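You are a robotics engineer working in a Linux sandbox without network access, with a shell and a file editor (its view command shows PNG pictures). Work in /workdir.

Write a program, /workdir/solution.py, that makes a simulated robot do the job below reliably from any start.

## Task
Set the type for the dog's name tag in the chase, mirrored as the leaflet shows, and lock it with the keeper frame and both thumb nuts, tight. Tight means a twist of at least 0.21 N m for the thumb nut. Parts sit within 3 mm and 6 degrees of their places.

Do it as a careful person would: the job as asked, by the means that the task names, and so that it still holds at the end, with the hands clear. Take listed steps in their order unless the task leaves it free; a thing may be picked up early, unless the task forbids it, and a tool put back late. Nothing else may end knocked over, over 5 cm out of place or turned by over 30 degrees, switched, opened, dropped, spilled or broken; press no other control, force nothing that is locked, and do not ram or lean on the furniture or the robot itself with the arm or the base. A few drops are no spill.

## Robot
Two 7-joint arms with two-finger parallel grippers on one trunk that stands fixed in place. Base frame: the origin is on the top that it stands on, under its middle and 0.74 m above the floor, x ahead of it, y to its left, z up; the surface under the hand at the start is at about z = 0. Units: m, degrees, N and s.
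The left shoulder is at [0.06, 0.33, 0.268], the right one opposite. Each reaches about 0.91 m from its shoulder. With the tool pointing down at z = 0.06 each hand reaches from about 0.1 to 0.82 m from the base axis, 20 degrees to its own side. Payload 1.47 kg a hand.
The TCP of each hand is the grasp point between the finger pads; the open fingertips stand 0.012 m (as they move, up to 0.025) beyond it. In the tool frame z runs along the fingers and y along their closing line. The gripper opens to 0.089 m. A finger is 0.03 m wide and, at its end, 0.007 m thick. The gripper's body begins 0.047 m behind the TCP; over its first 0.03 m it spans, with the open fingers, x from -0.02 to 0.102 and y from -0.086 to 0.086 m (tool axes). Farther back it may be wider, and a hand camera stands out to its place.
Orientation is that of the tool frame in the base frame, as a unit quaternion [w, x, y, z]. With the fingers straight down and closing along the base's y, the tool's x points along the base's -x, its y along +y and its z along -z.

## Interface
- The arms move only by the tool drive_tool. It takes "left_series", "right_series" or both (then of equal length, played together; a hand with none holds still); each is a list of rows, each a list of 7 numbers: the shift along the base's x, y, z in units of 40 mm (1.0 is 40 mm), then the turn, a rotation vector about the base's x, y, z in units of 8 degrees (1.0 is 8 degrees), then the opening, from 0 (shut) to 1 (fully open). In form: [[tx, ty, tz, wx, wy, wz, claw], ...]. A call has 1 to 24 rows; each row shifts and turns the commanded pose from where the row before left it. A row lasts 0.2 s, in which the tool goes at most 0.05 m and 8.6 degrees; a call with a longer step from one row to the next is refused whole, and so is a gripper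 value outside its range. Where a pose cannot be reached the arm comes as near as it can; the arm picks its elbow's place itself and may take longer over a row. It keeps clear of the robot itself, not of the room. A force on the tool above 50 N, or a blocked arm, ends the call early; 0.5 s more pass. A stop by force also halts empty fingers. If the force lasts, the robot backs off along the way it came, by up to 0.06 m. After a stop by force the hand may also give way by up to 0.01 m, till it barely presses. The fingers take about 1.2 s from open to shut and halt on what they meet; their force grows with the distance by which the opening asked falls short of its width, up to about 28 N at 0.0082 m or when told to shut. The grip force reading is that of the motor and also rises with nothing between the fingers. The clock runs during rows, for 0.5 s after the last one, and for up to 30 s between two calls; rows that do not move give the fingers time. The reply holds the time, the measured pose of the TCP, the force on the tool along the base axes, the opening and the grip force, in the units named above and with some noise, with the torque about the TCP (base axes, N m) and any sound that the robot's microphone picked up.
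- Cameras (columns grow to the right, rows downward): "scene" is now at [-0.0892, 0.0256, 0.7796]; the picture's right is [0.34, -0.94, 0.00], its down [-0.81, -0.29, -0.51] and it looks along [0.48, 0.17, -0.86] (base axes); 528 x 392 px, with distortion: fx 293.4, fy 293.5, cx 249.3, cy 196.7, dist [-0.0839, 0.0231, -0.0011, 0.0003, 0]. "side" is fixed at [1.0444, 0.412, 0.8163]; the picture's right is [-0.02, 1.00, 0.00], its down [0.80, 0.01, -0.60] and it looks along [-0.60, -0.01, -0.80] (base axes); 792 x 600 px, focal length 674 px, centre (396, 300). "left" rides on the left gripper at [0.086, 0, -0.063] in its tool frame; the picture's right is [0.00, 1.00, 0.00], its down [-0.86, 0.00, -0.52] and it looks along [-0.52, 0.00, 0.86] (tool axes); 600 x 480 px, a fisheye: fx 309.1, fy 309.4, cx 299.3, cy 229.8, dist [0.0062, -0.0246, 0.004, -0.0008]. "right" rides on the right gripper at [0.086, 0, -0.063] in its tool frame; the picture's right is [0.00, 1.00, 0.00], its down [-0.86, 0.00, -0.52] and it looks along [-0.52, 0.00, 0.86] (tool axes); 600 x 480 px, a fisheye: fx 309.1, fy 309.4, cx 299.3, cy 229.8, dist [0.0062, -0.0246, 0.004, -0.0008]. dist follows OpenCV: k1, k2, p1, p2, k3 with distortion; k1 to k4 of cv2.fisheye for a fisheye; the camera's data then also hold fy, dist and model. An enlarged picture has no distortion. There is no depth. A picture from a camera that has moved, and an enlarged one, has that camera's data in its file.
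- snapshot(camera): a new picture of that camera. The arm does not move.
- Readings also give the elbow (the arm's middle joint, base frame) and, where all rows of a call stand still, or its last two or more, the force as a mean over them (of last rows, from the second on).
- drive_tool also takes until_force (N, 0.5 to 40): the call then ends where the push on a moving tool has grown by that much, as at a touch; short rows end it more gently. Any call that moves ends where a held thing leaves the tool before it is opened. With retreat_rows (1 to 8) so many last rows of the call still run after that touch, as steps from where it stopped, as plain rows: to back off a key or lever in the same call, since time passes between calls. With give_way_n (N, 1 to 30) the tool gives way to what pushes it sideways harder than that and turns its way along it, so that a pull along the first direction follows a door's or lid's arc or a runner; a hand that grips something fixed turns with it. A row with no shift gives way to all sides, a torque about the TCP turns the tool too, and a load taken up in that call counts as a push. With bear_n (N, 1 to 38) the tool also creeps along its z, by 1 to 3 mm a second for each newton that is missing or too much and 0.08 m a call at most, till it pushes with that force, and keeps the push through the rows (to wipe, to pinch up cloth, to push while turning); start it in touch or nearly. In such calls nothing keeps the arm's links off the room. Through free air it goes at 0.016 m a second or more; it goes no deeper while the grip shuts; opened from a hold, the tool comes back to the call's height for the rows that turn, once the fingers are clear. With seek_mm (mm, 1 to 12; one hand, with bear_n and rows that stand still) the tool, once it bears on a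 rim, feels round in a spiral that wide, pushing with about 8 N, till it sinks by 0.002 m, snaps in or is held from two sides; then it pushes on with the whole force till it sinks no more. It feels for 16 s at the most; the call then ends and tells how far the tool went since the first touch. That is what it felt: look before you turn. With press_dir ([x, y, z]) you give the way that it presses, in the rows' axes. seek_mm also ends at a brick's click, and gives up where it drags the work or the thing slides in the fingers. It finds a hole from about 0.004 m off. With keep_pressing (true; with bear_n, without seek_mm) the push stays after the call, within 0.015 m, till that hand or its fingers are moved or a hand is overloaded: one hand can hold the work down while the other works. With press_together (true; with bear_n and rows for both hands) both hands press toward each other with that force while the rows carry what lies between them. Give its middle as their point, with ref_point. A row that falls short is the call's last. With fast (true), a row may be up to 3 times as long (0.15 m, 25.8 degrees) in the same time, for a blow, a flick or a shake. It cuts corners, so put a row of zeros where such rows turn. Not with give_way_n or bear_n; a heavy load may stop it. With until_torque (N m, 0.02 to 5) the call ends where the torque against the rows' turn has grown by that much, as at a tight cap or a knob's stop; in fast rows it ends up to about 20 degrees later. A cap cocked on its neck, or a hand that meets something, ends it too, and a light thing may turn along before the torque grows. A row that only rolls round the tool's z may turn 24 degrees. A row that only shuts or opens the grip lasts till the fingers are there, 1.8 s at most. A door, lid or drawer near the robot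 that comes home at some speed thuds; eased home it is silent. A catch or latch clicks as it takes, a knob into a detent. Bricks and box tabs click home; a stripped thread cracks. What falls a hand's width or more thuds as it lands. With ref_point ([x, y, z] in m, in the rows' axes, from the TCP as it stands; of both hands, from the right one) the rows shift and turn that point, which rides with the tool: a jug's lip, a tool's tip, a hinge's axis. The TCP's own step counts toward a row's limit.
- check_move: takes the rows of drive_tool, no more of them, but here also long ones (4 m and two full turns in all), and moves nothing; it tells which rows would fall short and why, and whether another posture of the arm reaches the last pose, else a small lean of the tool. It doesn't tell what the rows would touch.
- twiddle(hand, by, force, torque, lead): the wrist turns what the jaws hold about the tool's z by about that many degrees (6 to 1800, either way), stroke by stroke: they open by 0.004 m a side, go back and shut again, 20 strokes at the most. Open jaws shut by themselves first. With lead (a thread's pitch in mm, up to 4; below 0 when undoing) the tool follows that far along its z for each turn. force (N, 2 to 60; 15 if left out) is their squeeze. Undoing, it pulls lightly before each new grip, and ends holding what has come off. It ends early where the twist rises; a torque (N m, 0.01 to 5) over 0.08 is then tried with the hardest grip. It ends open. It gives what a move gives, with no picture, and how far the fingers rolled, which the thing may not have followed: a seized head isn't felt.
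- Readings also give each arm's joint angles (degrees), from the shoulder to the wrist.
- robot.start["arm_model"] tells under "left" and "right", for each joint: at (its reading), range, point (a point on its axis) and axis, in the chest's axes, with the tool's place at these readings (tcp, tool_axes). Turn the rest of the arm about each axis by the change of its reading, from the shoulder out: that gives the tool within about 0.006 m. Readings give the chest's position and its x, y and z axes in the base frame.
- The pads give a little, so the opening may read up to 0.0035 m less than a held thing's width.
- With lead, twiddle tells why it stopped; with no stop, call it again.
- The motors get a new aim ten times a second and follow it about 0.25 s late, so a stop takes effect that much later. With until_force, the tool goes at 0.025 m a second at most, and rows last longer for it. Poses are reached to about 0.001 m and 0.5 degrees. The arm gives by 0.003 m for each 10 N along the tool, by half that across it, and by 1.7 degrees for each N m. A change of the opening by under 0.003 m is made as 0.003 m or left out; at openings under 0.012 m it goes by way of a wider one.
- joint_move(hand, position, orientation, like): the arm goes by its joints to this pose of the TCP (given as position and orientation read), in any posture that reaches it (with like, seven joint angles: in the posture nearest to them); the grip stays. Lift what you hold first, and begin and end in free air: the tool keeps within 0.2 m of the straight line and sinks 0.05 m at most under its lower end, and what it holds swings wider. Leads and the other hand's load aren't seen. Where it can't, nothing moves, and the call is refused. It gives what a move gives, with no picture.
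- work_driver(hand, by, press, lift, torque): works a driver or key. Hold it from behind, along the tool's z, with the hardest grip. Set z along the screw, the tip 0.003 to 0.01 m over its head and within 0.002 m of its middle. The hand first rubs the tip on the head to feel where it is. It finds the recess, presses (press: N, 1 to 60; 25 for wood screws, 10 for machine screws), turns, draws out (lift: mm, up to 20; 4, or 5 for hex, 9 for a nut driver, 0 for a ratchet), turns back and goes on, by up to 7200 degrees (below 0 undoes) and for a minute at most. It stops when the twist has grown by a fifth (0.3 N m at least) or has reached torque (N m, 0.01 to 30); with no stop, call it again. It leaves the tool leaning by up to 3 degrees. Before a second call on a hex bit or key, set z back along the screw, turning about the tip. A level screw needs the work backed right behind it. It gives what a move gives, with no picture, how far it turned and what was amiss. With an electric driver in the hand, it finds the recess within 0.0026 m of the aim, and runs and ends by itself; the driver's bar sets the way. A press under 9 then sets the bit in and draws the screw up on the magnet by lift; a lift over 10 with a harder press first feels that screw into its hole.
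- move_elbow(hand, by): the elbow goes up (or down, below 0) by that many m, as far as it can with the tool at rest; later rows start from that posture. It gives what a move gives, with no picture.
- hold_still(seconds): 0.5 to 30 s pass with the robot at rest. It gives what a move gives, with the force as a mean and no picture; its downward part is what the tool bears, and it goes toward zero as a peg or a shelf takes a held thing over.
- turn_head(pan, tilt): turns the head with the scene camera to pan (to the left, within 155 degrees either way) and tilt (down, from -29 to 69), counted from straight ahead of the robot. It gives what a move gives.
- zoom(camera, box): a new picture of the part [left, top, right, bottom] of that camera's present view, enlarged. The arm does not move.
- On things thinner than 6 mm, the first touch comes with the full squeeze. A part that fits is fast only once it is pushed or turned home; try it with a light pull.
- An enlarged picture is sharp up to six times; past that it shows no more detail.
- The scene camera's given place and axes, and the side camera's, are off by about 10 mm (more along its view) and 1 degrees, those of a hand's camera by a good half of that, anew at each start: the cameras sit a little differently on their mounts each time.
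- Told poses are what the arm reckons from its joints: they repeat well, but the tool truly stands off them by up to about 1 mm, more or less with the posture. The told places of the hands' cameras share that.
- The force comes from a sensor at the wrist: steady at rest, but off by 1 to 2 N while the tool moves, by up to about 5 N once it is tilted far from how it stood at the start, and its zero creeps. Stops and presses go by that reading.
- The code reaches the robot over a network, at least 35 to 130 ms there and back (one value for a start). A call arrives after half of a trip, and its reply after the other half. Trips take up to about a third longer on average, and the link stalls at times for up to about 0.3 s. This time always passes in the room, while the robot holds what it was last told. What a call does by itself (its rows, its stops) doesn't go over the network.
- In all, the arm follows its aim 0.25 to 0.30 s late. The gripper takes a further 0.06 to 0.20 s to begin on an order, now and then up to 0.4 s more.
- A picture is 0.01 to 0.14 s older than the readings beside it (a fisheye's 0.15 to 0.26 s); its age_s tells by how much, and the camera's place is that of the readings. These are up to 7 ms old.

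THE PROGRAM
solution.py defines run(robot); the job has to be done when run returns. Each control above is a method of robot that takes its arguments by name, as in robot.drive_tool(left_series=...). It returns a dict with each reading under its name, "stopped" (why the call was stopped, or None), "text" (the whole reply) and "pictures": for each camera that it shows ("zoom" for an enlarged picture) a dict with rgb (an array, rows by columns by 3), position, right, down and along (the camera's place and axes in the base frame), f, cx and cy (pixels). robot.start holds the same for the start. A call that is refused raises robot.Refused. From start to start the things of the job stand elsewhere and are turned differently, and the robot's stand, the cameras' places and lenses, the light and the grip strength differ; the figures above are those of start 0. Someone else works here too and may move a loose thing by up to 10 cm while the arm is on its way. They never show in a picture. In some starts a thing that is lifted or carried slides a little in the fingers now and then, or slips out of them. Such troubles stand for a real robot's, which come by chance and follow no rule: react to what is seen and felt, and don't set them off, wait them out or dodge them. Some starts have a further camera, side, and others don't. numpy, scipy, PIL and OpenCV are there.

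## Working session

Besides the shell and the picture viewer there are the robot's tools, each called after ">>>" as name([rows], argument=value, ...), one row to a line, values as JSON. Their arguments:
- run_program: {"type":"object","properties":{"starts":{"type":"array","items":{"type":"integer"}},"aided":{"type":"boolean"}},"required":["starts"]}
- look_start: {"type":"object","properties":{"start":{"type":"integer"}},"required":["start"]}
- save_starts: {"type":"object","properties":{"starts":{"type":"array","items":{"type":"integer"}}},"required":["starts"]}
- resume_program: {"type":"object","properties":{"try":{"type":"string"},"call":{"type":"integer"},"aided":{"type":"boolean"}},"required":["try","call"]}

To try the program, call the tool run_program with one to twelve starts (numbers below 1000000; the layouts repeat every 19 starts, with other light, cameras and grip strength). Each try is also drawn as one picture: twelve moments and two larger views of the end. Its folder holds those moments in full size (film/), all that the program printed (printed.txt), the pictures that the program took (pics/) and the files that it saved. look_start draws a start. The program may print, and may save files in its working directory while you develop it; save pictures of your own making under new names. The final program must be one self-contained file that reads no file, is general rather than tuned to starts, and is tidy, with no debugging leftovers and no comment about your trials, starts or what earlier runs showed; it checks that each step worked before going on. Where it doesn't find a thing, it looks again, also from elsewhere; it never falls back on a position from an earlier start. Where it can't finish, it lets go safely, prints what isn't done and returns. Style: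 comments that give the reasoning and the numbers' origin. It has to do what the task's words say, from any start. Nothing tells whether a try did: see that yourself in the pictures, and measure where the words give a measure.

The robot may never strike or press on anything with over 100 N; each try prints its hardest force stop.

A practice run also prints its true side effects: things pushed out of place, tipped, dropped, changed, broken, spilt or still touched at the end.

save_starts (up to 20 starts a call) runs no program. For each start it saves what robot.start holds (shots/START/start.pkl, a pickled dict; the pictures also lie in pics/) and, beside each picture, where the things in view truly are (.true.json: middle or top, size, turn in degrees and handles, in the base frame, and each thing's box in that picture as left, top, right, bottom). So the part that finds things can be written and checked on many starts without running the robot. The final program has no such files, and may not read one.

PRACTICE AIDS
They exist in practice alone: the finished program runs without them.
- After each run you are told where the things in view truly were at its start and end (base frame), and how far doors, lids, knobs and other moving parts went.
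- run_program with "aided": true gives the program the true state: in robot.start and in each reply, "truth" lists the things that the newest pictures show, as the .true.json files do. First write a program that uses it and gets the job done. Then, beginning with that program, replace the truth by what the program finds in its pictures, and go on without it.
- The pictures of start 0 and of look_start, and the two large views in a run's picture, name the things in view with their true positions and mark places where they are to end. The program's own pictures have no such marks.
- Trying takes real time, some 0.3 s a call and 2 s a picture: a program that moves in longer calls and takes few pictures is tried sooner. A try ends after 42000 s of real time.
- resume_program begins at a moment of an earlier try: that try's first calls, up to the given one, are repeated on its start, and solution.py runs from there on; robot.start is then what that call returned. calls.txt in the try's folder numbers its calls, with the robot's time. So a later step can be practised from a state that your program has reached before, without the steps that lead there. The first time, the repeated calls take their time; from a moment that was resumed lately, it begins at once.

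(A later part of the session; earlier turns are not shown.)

View /workdir/dev/v.png

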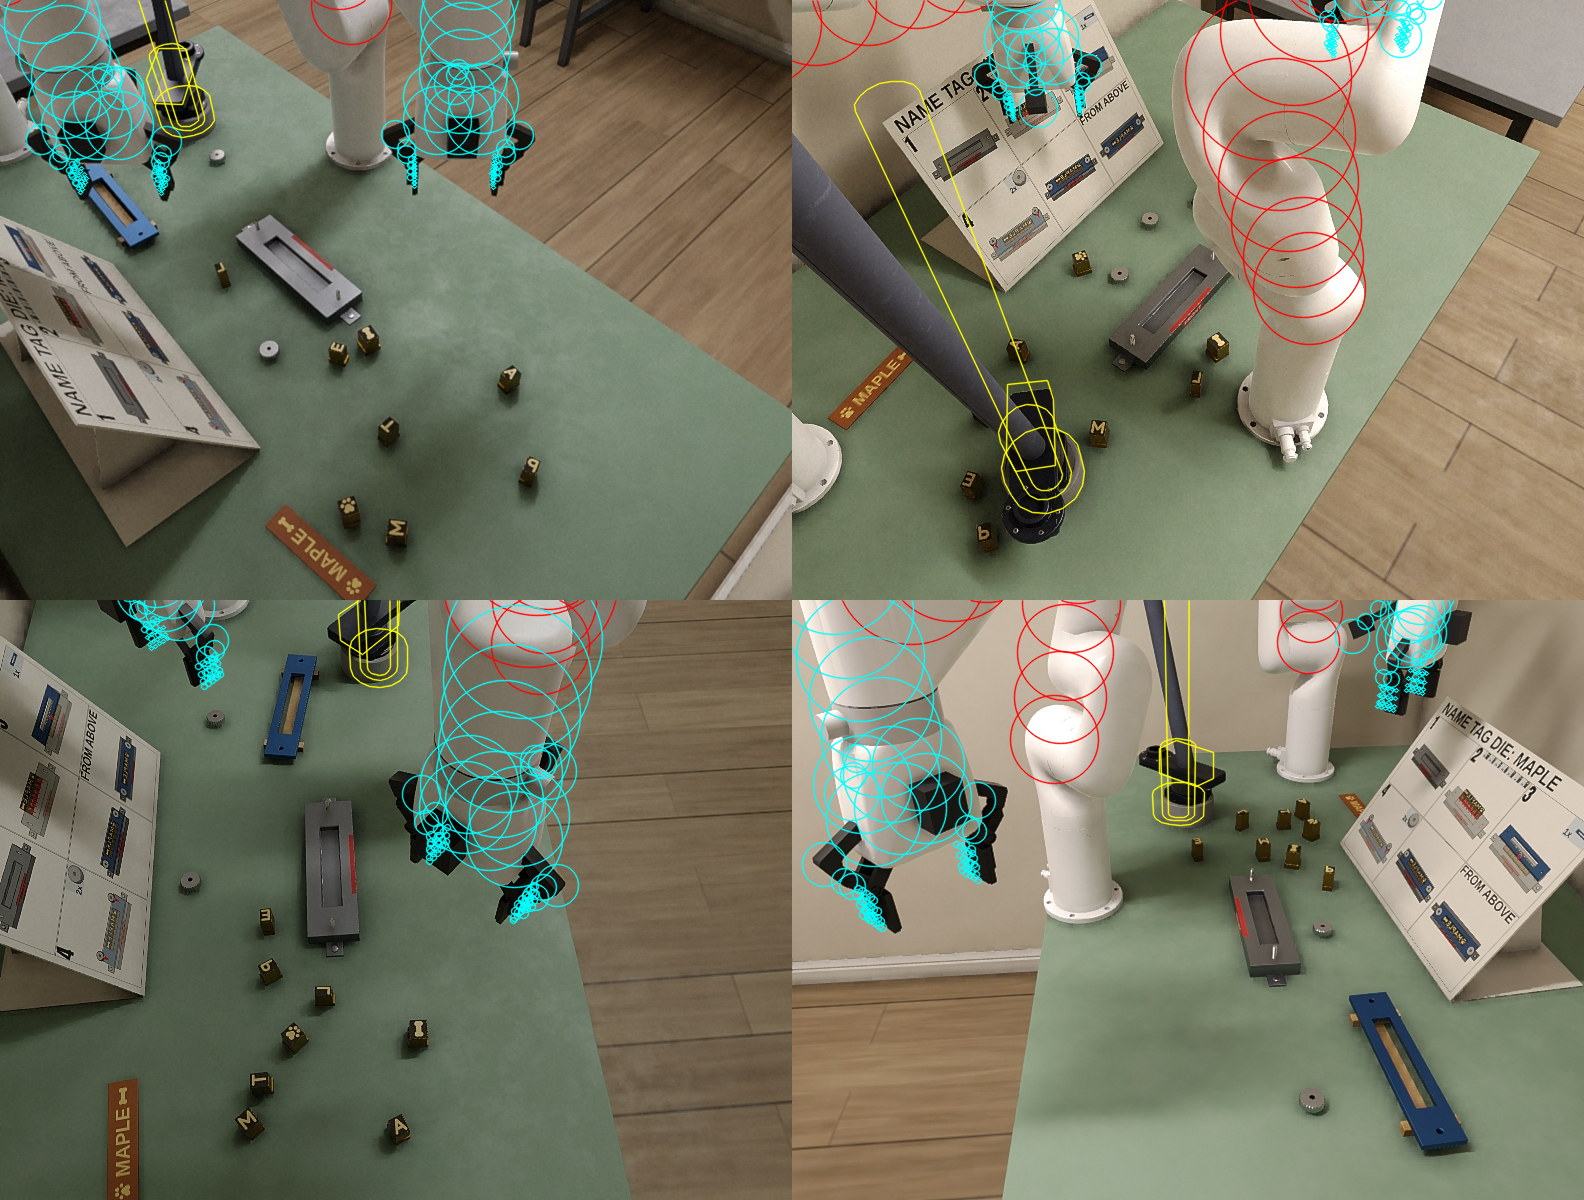

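View /workdir/dev/v2.png

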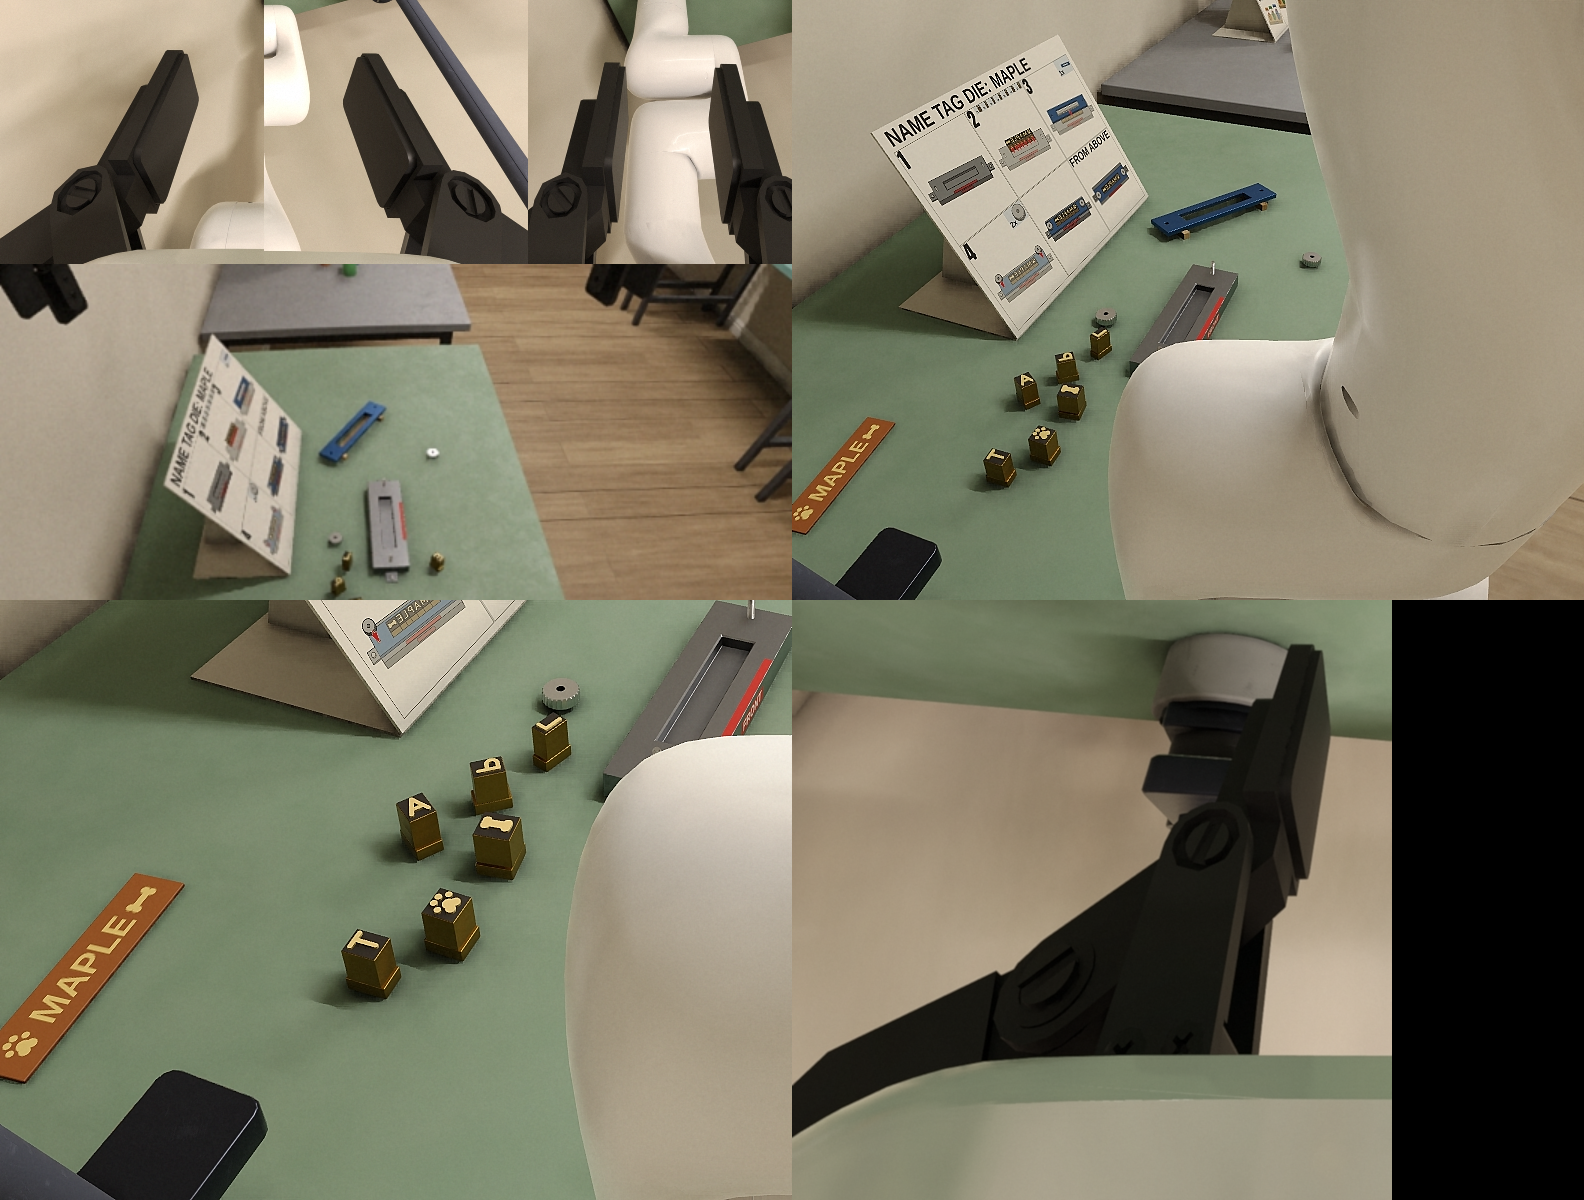

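```bash
cd /workdir && wc -l src/*.py && cat src/a_core.py src/b_arm.py
```

```text
  202 src/a_core.py
  194 src/b_arm.py
  265 src/c_vision.py
  202 src/d_plan.py
  863 total
"""Set the name tag's type in the chase and lock it with the keeper and both nuts.

Lengths are in mm and angles in degrees; metres appear only in the robot's calls.
A pose is a 4 x 4 matrix in the base frame.
"""
from itertools import product

import cv2
import numpy as np
from scipy.ndimage import gaussian_filter1d
from scipy.optimize import least_squares
from scipy.spatial import ConvexHull
from scipy.spatial.transform import Rotation


class Trouble(Exception):
    """A step did not work; the caller may look again and retry."""


# ---------------------------------------------------------------- poses

def shift(x=0.0, y=0.0, z=0.0):
    pose = np.eye(4)
    pose[:3, 3] = x, y, z
    return pose


def turn(x=0.0, y=0.0, z=0.0):
    """The pose that turns by this rotation vector."""
    pose = np.eye(4)
    pose[:3, :3] = cv2.Rodrigues(np.radians([float(x), float(y), float(z)]))[0]
    return pose


def level(x, y, z=0.0, yaw=0.0):
    return shift(x, y, z) @ turn(z=yaw)


def inverse(pose):
    return np.linalg.inv(pose)


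def apply(pose, points):
    return np.asarray(points, float) @ pose[:3, :3].T + pose[:3, 3]


def yaw_of(pose):
    return np.degrees(np.arctan2(pose[1, 0], pose[0, 0]))


def wrap(angle):
    return (angle + 180.0) % 360.0 - 180.0


def step_between(a, b):
    """Shift and rotation vector, both in base axes, that lead from pose a to pose b."""
    spin = Rotation.from_matrix(b[:3, :3] @ a[:3, :3].T).as_rotvec(degrees=True)
    return b[:3, 3] - a[:3, 3], spin


def apart(a, b):
    """Distance of two poses along the table."""
    return np.hypot(*(a[:2, 3] - b[:2, 3]))


def grid(xs, ys, zs):
    return np.array([(x, y, z) for x in xs for y in ys for z in zs], float)


DOWN = turn(x=180)  # the tool pointing down, its camera on the +x side


# ---------------------------------------------------------------- pictures

class View:
    """A picture together with its camera's pose (x right, y down, z along)."""

    def __init__(self, picture, correction=np.eye(4)):
        self.rgb = np.asarray(picture['rgb'], np.float32)
        self.focal = np.array([picture['f'], picture.get('fy', picture['f'])])
        self.centre = np.array([picture['cx'], picture['cy']]) - 0.5
        self.lens, self.dist = picture.get('model'), picture.get('dist')
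        told = shift(*np.asarray(picture['position']) * 1000)
        axes = np.array([picture[k] for k in ('right', 'down', 'along')]).T
        told[:3, :3] = Rotation.from_matrix(axes).as_matrix()
        self.pose = told @ correction

    def project(self, points):
        local = (np.asarray(points, float) - self.pose[:3, 3]) @ self.pose[:3, :3]
        xy = local[..., :2] / np.maximum(local[..., 2:], 1.0)
        r2 = (xy ** 2).sum(-1, keepdims=True) + 1e-12
        if self.lens == 'fisheye':
            t = np.arctan(np.sqrt(r2))
            xy = xy / np.sqrt(r2) * t * np.polyval([*self.dist[::-1], 1], t * t)
        elif self.dist is not None:
            k1, k2, p1, p2, k3 = self.dist
            skew = 2 * (p2 * xy[..., :1] + p1 * xy[..., 1:])
            xy = xy * (np.polyval([k3, k2, k1, 1], r2) + skew) + r2 * [p2, p1]
        return xy * self.focal + self.centre

    def shows(self, pixels, margin=2):
        size = np.array(self.rgb.shape[1::-1])
        return ((pixels >= margin) & (pixels <= size - 1 - margin)).all(-1)

    def sample(self, pixels, image=None):
        """Values at an (n, m, 2) array of pixel positions; 0 outside the picture."""
        image = self.rgb if image is None else image
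        return cv2.remap(image, pixels.astype(np.float32), None, cv2.INTER_LINEAR)

    def scale(self, point):
        """Pixels per mm at a point."""
        return self.focal[0] / max((point - self.pose[:3, 3]) @ self.pose[:3, 2], 1.0)

    def flat(self, plane, half, per_mm, image=None):
        """The square of +-half about a pose, seen squarely: columns run along its x,
        rows along its y, and the pose's origin is the middle pixel."""
        image = self.rgb if image is None else image
        ticks = np.arange(-round(half * per_mm), round(half * per_mm) + 1) / per_mm
        x, y = np.meshgrid(ticks, ticks)
        shrink = self.scale(plane[:3, 3]) / per_mm
        if shrink > 1.5:
            image = cv2.GaussianBlur(image, (0, 0), min(0.35 * shrink, 8))
        return self.sample(self.project(apply(plane, np.dstack([x, y, 0 * x]))), image)

    def box_round(self, points, pad):
        """The zoom box that holds these points, or None if they are out of view."""
        pixels, size = self.project(points), np.array(self.rgb.shape[1::-1])
        low = np.clip(pixels.min(0) - pad, 0, size)
        high = np.clip(pixels.max(0) + pad, 0, size)
        return [int(v) for v in (*low, *high)] if (high - low).min() >= 12 else None


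def lines(*segments):
    """Edge model from (start, end, count): rows of a point and the edge's direction."""
    rows = []
    for start, end, count in segments:
        start, along = np.array(start, float), np.subtract(end, start)
        for t in np.linspace(0.06, 0.94, count):
            rows.append([*(start + t * along), *(along / np.linalg.norm(along))])
    return np.array(rows)


def rectangle(half_x, half_y, z, along, across):
    corners = [(-half_x, -half_y, z), (half_x, -half_y, z), (half_x, half_y, z), (-half_x, half_y, z)]
    return lines(*[(corners[i], corners[(i + 1) % 4], across if i % 2 else along) for i in range(4)])


def circle(radius, z, count, x=0.0):
    a = np.arange(count) * 2 * np.pi / count
    return np.c_[x + radius * np.cos(a), radius * np.sin(a), z + 0 * a, -np.sin(a), np.cos(a), 0 * a]


def find_edges(view, pose, model, reach):
    """For each model point, the sharpest colour step within reach (mm) across its edge.
    Gives the pixels found, the edges' normals in the picture and which were found."""
    points = apply(pose, model[:, :3])
    pixels = view.project(points)
    along = view.project(apply(pose, model[:, :3] + 0.2 * model[:, 3:])) - pixels
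    along /= np.linalg.norm(along, axis=1, keepdims=True) + 1e-9
    normal = along[:, ::-1] * [-1, 1]
    span = np.clip(reach * view.scale(points.mean(0)), 2.0, 60.0)
    offsets = np.arange(-span - 2, span + 2.01, 0.25)
    across = pixels[:, None] + normal[:, None] * offsets[:, None]
    profile = np.mean([view.sample(across + k * along[:, None]) for k in range(-2, 3)], 0)
    slope = 4 * np.linalg.norm(gaussian_filter1d(profile, 4, axis=1, order=1), axis=2)
    rows, peak = np.arange(len(model)), 8 + slope[:, 8:-8].argmax(1)
    before, top, after = (slope[rows, peak + k] for k in (-1, 0, 1))
    fine = np.clip(0.5 * (before - after) / np.minimum(before - 2 * top + after, -1e-6), -1, 1)
    # 2 grey levels a pixel stands clear of the cameras' grain.
    found = (top > 2) & (top >= before) & (top >= after)
    found &= view.shows(across[:, 0]) & view.shows(across[:, -1])
    return pixels + normal * (offsets[peak] + 0.25 * fine)[:, None], normal, found


def fit_edges(sightings, pose, spread, reaches):
    """Fit a pose to the edges in one or more (view, model) pairs.

    spread holds how far the pose may be off along and about its own axes; 0 keeps
    that axis fixed. Gives the pose and the share of model points that lie on an edge.
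    """
    spread = np.array(spread, float)
    free = spread > 0

    def posed(x):
        d = np.zeros(6)
        d[free] = x * spread[free]
        return pose @ shift(*d[:3]) @ turn(*d[3:])

    def misses(x):
        moved = posed(x)
        return np.concatenate([
            ((view.project(apply(moved, model[:, :3])) - pixels) * normal).sum(1)[found] / unit
            for (view, model), (pixels, normal, found), unit in zip(sightings, edges, units)])

    # An edge is good to about 0.6 pixels, or to 0.1 mm where it is rounded.
    units = [max(0.6, 0.1 * view.scale(apply(pose, model[:, :3].mean(0)))) for view, model in sightings]
    x = np.zeros(free.sum())
    for i, reach in enumerate(reaches):
        edges = [find_edges(view, posed(x), model, reach) for view, model in sightings]
        x = least_squares(lambda v: np.r_[misses(v), v], x, loss='cauchy' if i else 'soft_l1').x
    return posed(x), (np.abs(misses(x)) < 2.5).sum() / sum(len(model) for _, model in sightings)


# ---------------------------------------------------------------- arms and hands

FULL_OPENING = 88.8
CAMERA_MOUNT = np.array([[0, -0.8554, -0.5180, 86], [1, 0, 0, 0],
                         [0, -0.5180, 0.8554, -63], [0, 0, 0, 1]])  # as given, in the tool frame


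def tip_reach(opening):
    """How far the fingertips stand beyond the TCP. They swing on 55 mm links, which
    gives the stated 12 mm when open and 25 mm at most."""
    return np.sqrt(55 ** 2 - (opening / 2 - 8.9) ** 2) - 30.0


def finger_edges(opening, side):
    """Outline of one finger in the tool frame, as measured in its camera's pictures:
    the pad's end and far edge, the plate's outer edge and its near corner.
    Also gives each point's way out of the finger."""
    model = lines(((-10, 0, -0.5), (10, 0, -0.5), 14), ((-14.8, 0, -34), (-14.8, 0, -6), 20),
                  ((15.58, 6.93, -11), (15.58, 6.93, -5), 8), ((15.37, 2.8, -1.35), (15.37, 5.6, -1.35), 8))
    model[:, 1:3] += opening / 2 - 0.08, 0.982 * tip_reach(opening) - 1.6
    outward = np.array([[0, -1, 0]] * 34 + [[0, 1, 0]] * 8 + [[0.7, 0, 0.7]] * 8)
    return model * [1, side, 1, 1, side, 1], outward * [1, side, 1]


class Kinematics:
    """The arm's model from robot.start. Postures keep joint 3 at zero, so the elbow stays
    above the line from shoulder to wrist and each pose has just one posture."""

    def __init__(self, start, side):
        model = start['arm_model'][side]
        chest = shift(*np.array(start['chest position']) * 1000)
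        chest[:3, :3] = np.array(start['chest axes']).T
        self.at, self.range = np.array(model['at']), np.array(model['range'])
        self.points = apply(chest, np.array(model['point']) * 1000)
        self.axes = np.array(model['axis']) @ chest[:3, :3].T
        self.axes /= np.linalg.norm(self.axes, axis=1, keepdims=True)
        tool = shift(*np.array(model['tcp']) * 1000)
        tool[:3, :3] = np.array(model['tool_axes']).T
        self.tool = chest @ tool
        self.shoulder = self.points[0]

    def forward(self, joints):
        """The tool's pose, and a point on each joint's axis and that axis."""
        rot, offset = np.eye(3), np.zeros(3)
        points, axes = np.empty((7, 3)), np.empty((7, 3))
        for i, angle in enumerate(np.radians(joints - self.at)):
            points[i], axes[i] = rot @ self.points[i] + offset, rot @ self.axes[i]
            rot = rot @ cv2.Rodrigues(self.axes[i] * angle)[0]
            offset = points[i] - rot @ self.points[i]
        moved = shift(*offset)
        moved[:3, :3] = rot
        return moved @ self.tool, points, axes

    def solve(self, pose):
        """The posture for a pose, or None if it lacks room to the joints' ends, to the
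        stretched elbow (joint 4 near 23) or to the straight wrist (joint 6 near 0)."""
        wrist = apply(pose, [0, 0, -247]) - self.shoulder
        if np.linalg.norm(wrist) > 730:
            return None
        heading = np.degrees(np.arctan2(wrist[1], wrist[0])) * np.sign(self.axes[0, 2])
        joints, used = np.array([heading, 0, 0, 110, 0, 70, 0]), [0, 1, 3, 4, 5]
        for _ in range(30):
            tool, points, axes = self.forward(joints)
            miss = np.r_[pose[:3, 3] - tool[:3, 3], 200 * (pose[:3, 2] - tool[:3, 2])]
            if np.linalg.norm(miss) < 0.5:
                break
            jacobian = np.c_[np.cross(axes, tool[:3, 3] - points), 200 * np.cross(axes, tool[:3, 2])][used]
            step = np.degrees(np.linalg.solve(jacobian @ jacobian.T + 20 * np.eye(5), jacobian @ miss))
            joints[used] += step * min(1, 25 / np.abs(step).max())
        else:
            return None
        joints[6] = step_between(tool, pose)[1] @ axes[6]
        inside = (joints > self.range[:, 0] + 4).all() and (joints < self.range[:, 1] - 4).all()
        return joints if inside and joints[3] > 36 and joints[5] > 10 else None


class Hand:
    """One arm with its gripper and its camera."""

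    def __init__(self, robot, side):
        self.robot, self.side = robot, side
        self.kinematics = Kinematics(robot.start, side)
        self.opening_asked = FULL_OPENING
        self.read(robot.start)
        self.aim = self.pose
        self.lens = View(robot.snapshot(camera=side)['pictures'][side])
        self.told_mount = inverse(self.pose) @ self.lens.pose
        self.mount = CAMERA_MOUNT

    def read(self, reply):
        w, x, y, z = reply[self.side + '_orientation']
        self.pose = shift(*np.array(reply[self.side + '_position']) * 1000)
        self.pose[:3, :3] = Rotation.from_quat([x, y, z, w]).as_matrix()
        self.joints = np.array(reply[self.side + '_joint angles'], float)
        self.opening = reply[self.side + '_grip_width'] * 1000
        self.force = np.array(reply.get(self.side + '_mean force', reply[self.side + '_ft_force']))
        self.torque = np.array(reply[self.side + '_torque'])
        self.stopped = reply['stopped']
        return reply

    def rows(self, start, end, speed=150.0, spin=35.0):
        """Rows of 0.2 s for a straight move at these speeds (mm and degrees a second)."""
        move, rot = step_between(start, end)
        count = int(max(np.linalg.norm(move) / speed, np.linalg.norm(rot) / spin) / 0.2) + 1
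        row = [*(move / count / 40), *(rot / count / 8), self.opening_asked / FULL_OPENING]
        return [[float(v) for v in row]] * count

    def drive(self, rows, **options):
        for i in range(0, len(rows), 24):
            self.read(self.robot.drive_tool(**{self.side + '_series': rows[i:i + 24]}, **options))
            if self.stopped:
                break

    def rest(self, count=2):
        self.drive(self.rows(self.aim, self.aim) * count)

    def grip(self, opening):
        self.opening_asked = min(opening, FULL_OPENING)
        self.rest(3)

    def move(self, *poses, speed=150.0, **options):
        """Straight lines through these poses. True unless the robot stopped on the way.

        Rows count from the commanded pose, which the arm settles on to 0.3 mm. A larger
        gap means that a stop has changed the command, so it is taken from the reading."""
        gap, twist = step_between(self.aim, self.pose)
        if self.stopped or np.linalg.norm(gap) > 0.7 or np.linalg.norm(twist) > 0.4:
            self.aim = self.pose
        rows = []
        for pose in poses:
            rows += self.rows(self.aim, pose, speed)
            self.aim = pose
        self.drive(rows + self.rows(self.aim, self.aim) * 3, **options)
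        return not self.stopped

    def can_move(self, *poses):
        """Whether the robot, by its own model of itself, can go through these poses."""
        rows = [self.rows(a, b, 1e5, 1e5)[0] for a, b in zip((self.pose, *poses), poses)]
        return 'fall short' not in self.robot.check_move(**{self.side + '_series': rows})['text']

    def swing(self, joints, pose=None):
        """Go to a posture by the joints."""
        pose = self.kinematics.forward(joints)[0] if pose is None else pose
        x, y, z, w = Rotation.from_matrix(pose[:3, :3]).as_quat().tolist()
        self.read(self.robot.joint_move(hand=self.side, position=(pose[:3, 3] / 1000).tolist(),
                                        orientation=[w, x, y, z], like=joints.tolist()))
        self.aim = pose

    def look(self, points=None, pad=4):
        """An enlarged picture of these points, or the whole fisheye picture."""
        correction = inverse(self.told_mount) @ self.mount
        if points is None:
            return View(self.robot.snapshot(camera=self.side)['pictures'][self.side], correction)
        self.lens.pose = self.pose @ self.mount
        box = self.lens.box_round(points, pad)
        if box is None:
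            raise Trouble('the hand camera cannot see the place')
        return View(self.robot.zoom(camera=self.side, box=box)['pictures']['zoom'], correction)

    def calibrate(self):
        """Find where the camera really sits (up to 12 mm off) from the fingers' outlines at
        two openings. Whatever it sees is then known relative to the fingers themselves."""
        self.mount, sightings, matches = CAMERA_MOUNT, [], []
        for opening, groups in ((FULL_OPENING, [(-1,), (1,)]), (30, [(-1, 1)])):
            self.grip(opening)
            for sides in groups:
                fingers = [finger_edges(self.opening, side) for side in sides]
                view = self.look(apply(self.pose, np.vstack([m[:, :3] for m, _ in fingers])), pad=32)
                view.pose = CAMERA_MOUNT
                for model, outward in fingers:
                    sightings.append((view, model))
                    matches.append(self.match_outline(view, model[:, :3], outward))

        def misses(d):
            return np.concatenate([(view.project(model[:, :3] + d) - pixels).ravel()
                                   for (view, model), pixels in zip(sightings, matches)])

        rough = shift(*least_squares(misses, np.zeros(3), loss='soft_l1', f_scale=5).x)
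        fingers, share = fit_edges(sightings, rough, [10, 10, 10, 1, 1, 1], [3, 1.5, 0.6, 0.3])
        self.mount = inverse(fingers) @ CAMERA_MOUNT
        return share

    @staticmethod
    def match_outline(view, points, outward):
        """Slide a finger's outline over the picture to where it has black inside only."""
        value = view.rgb.max(2).astype(float)
        black, light = np.percentile(value, [15, 70])
        dark = cv2.GaussianBlur(np.clip(1.5 - 2 * (value - black) / (light - black + 1), 0, 1), (0, 0), 3)
        slides = grid(range(-180, 181, 3), range(-180, 181, 3), [0])[:, None, :2]
        inner, outer = (view.sample(view.project(points + k * outward) + slides, dark) for k in (-1, 1))
        seen = view.shows(view.project(points + outward) + slides)
        return view.project(points) + slides[((inner - outer) * seen).sum(1).argmax()]
```

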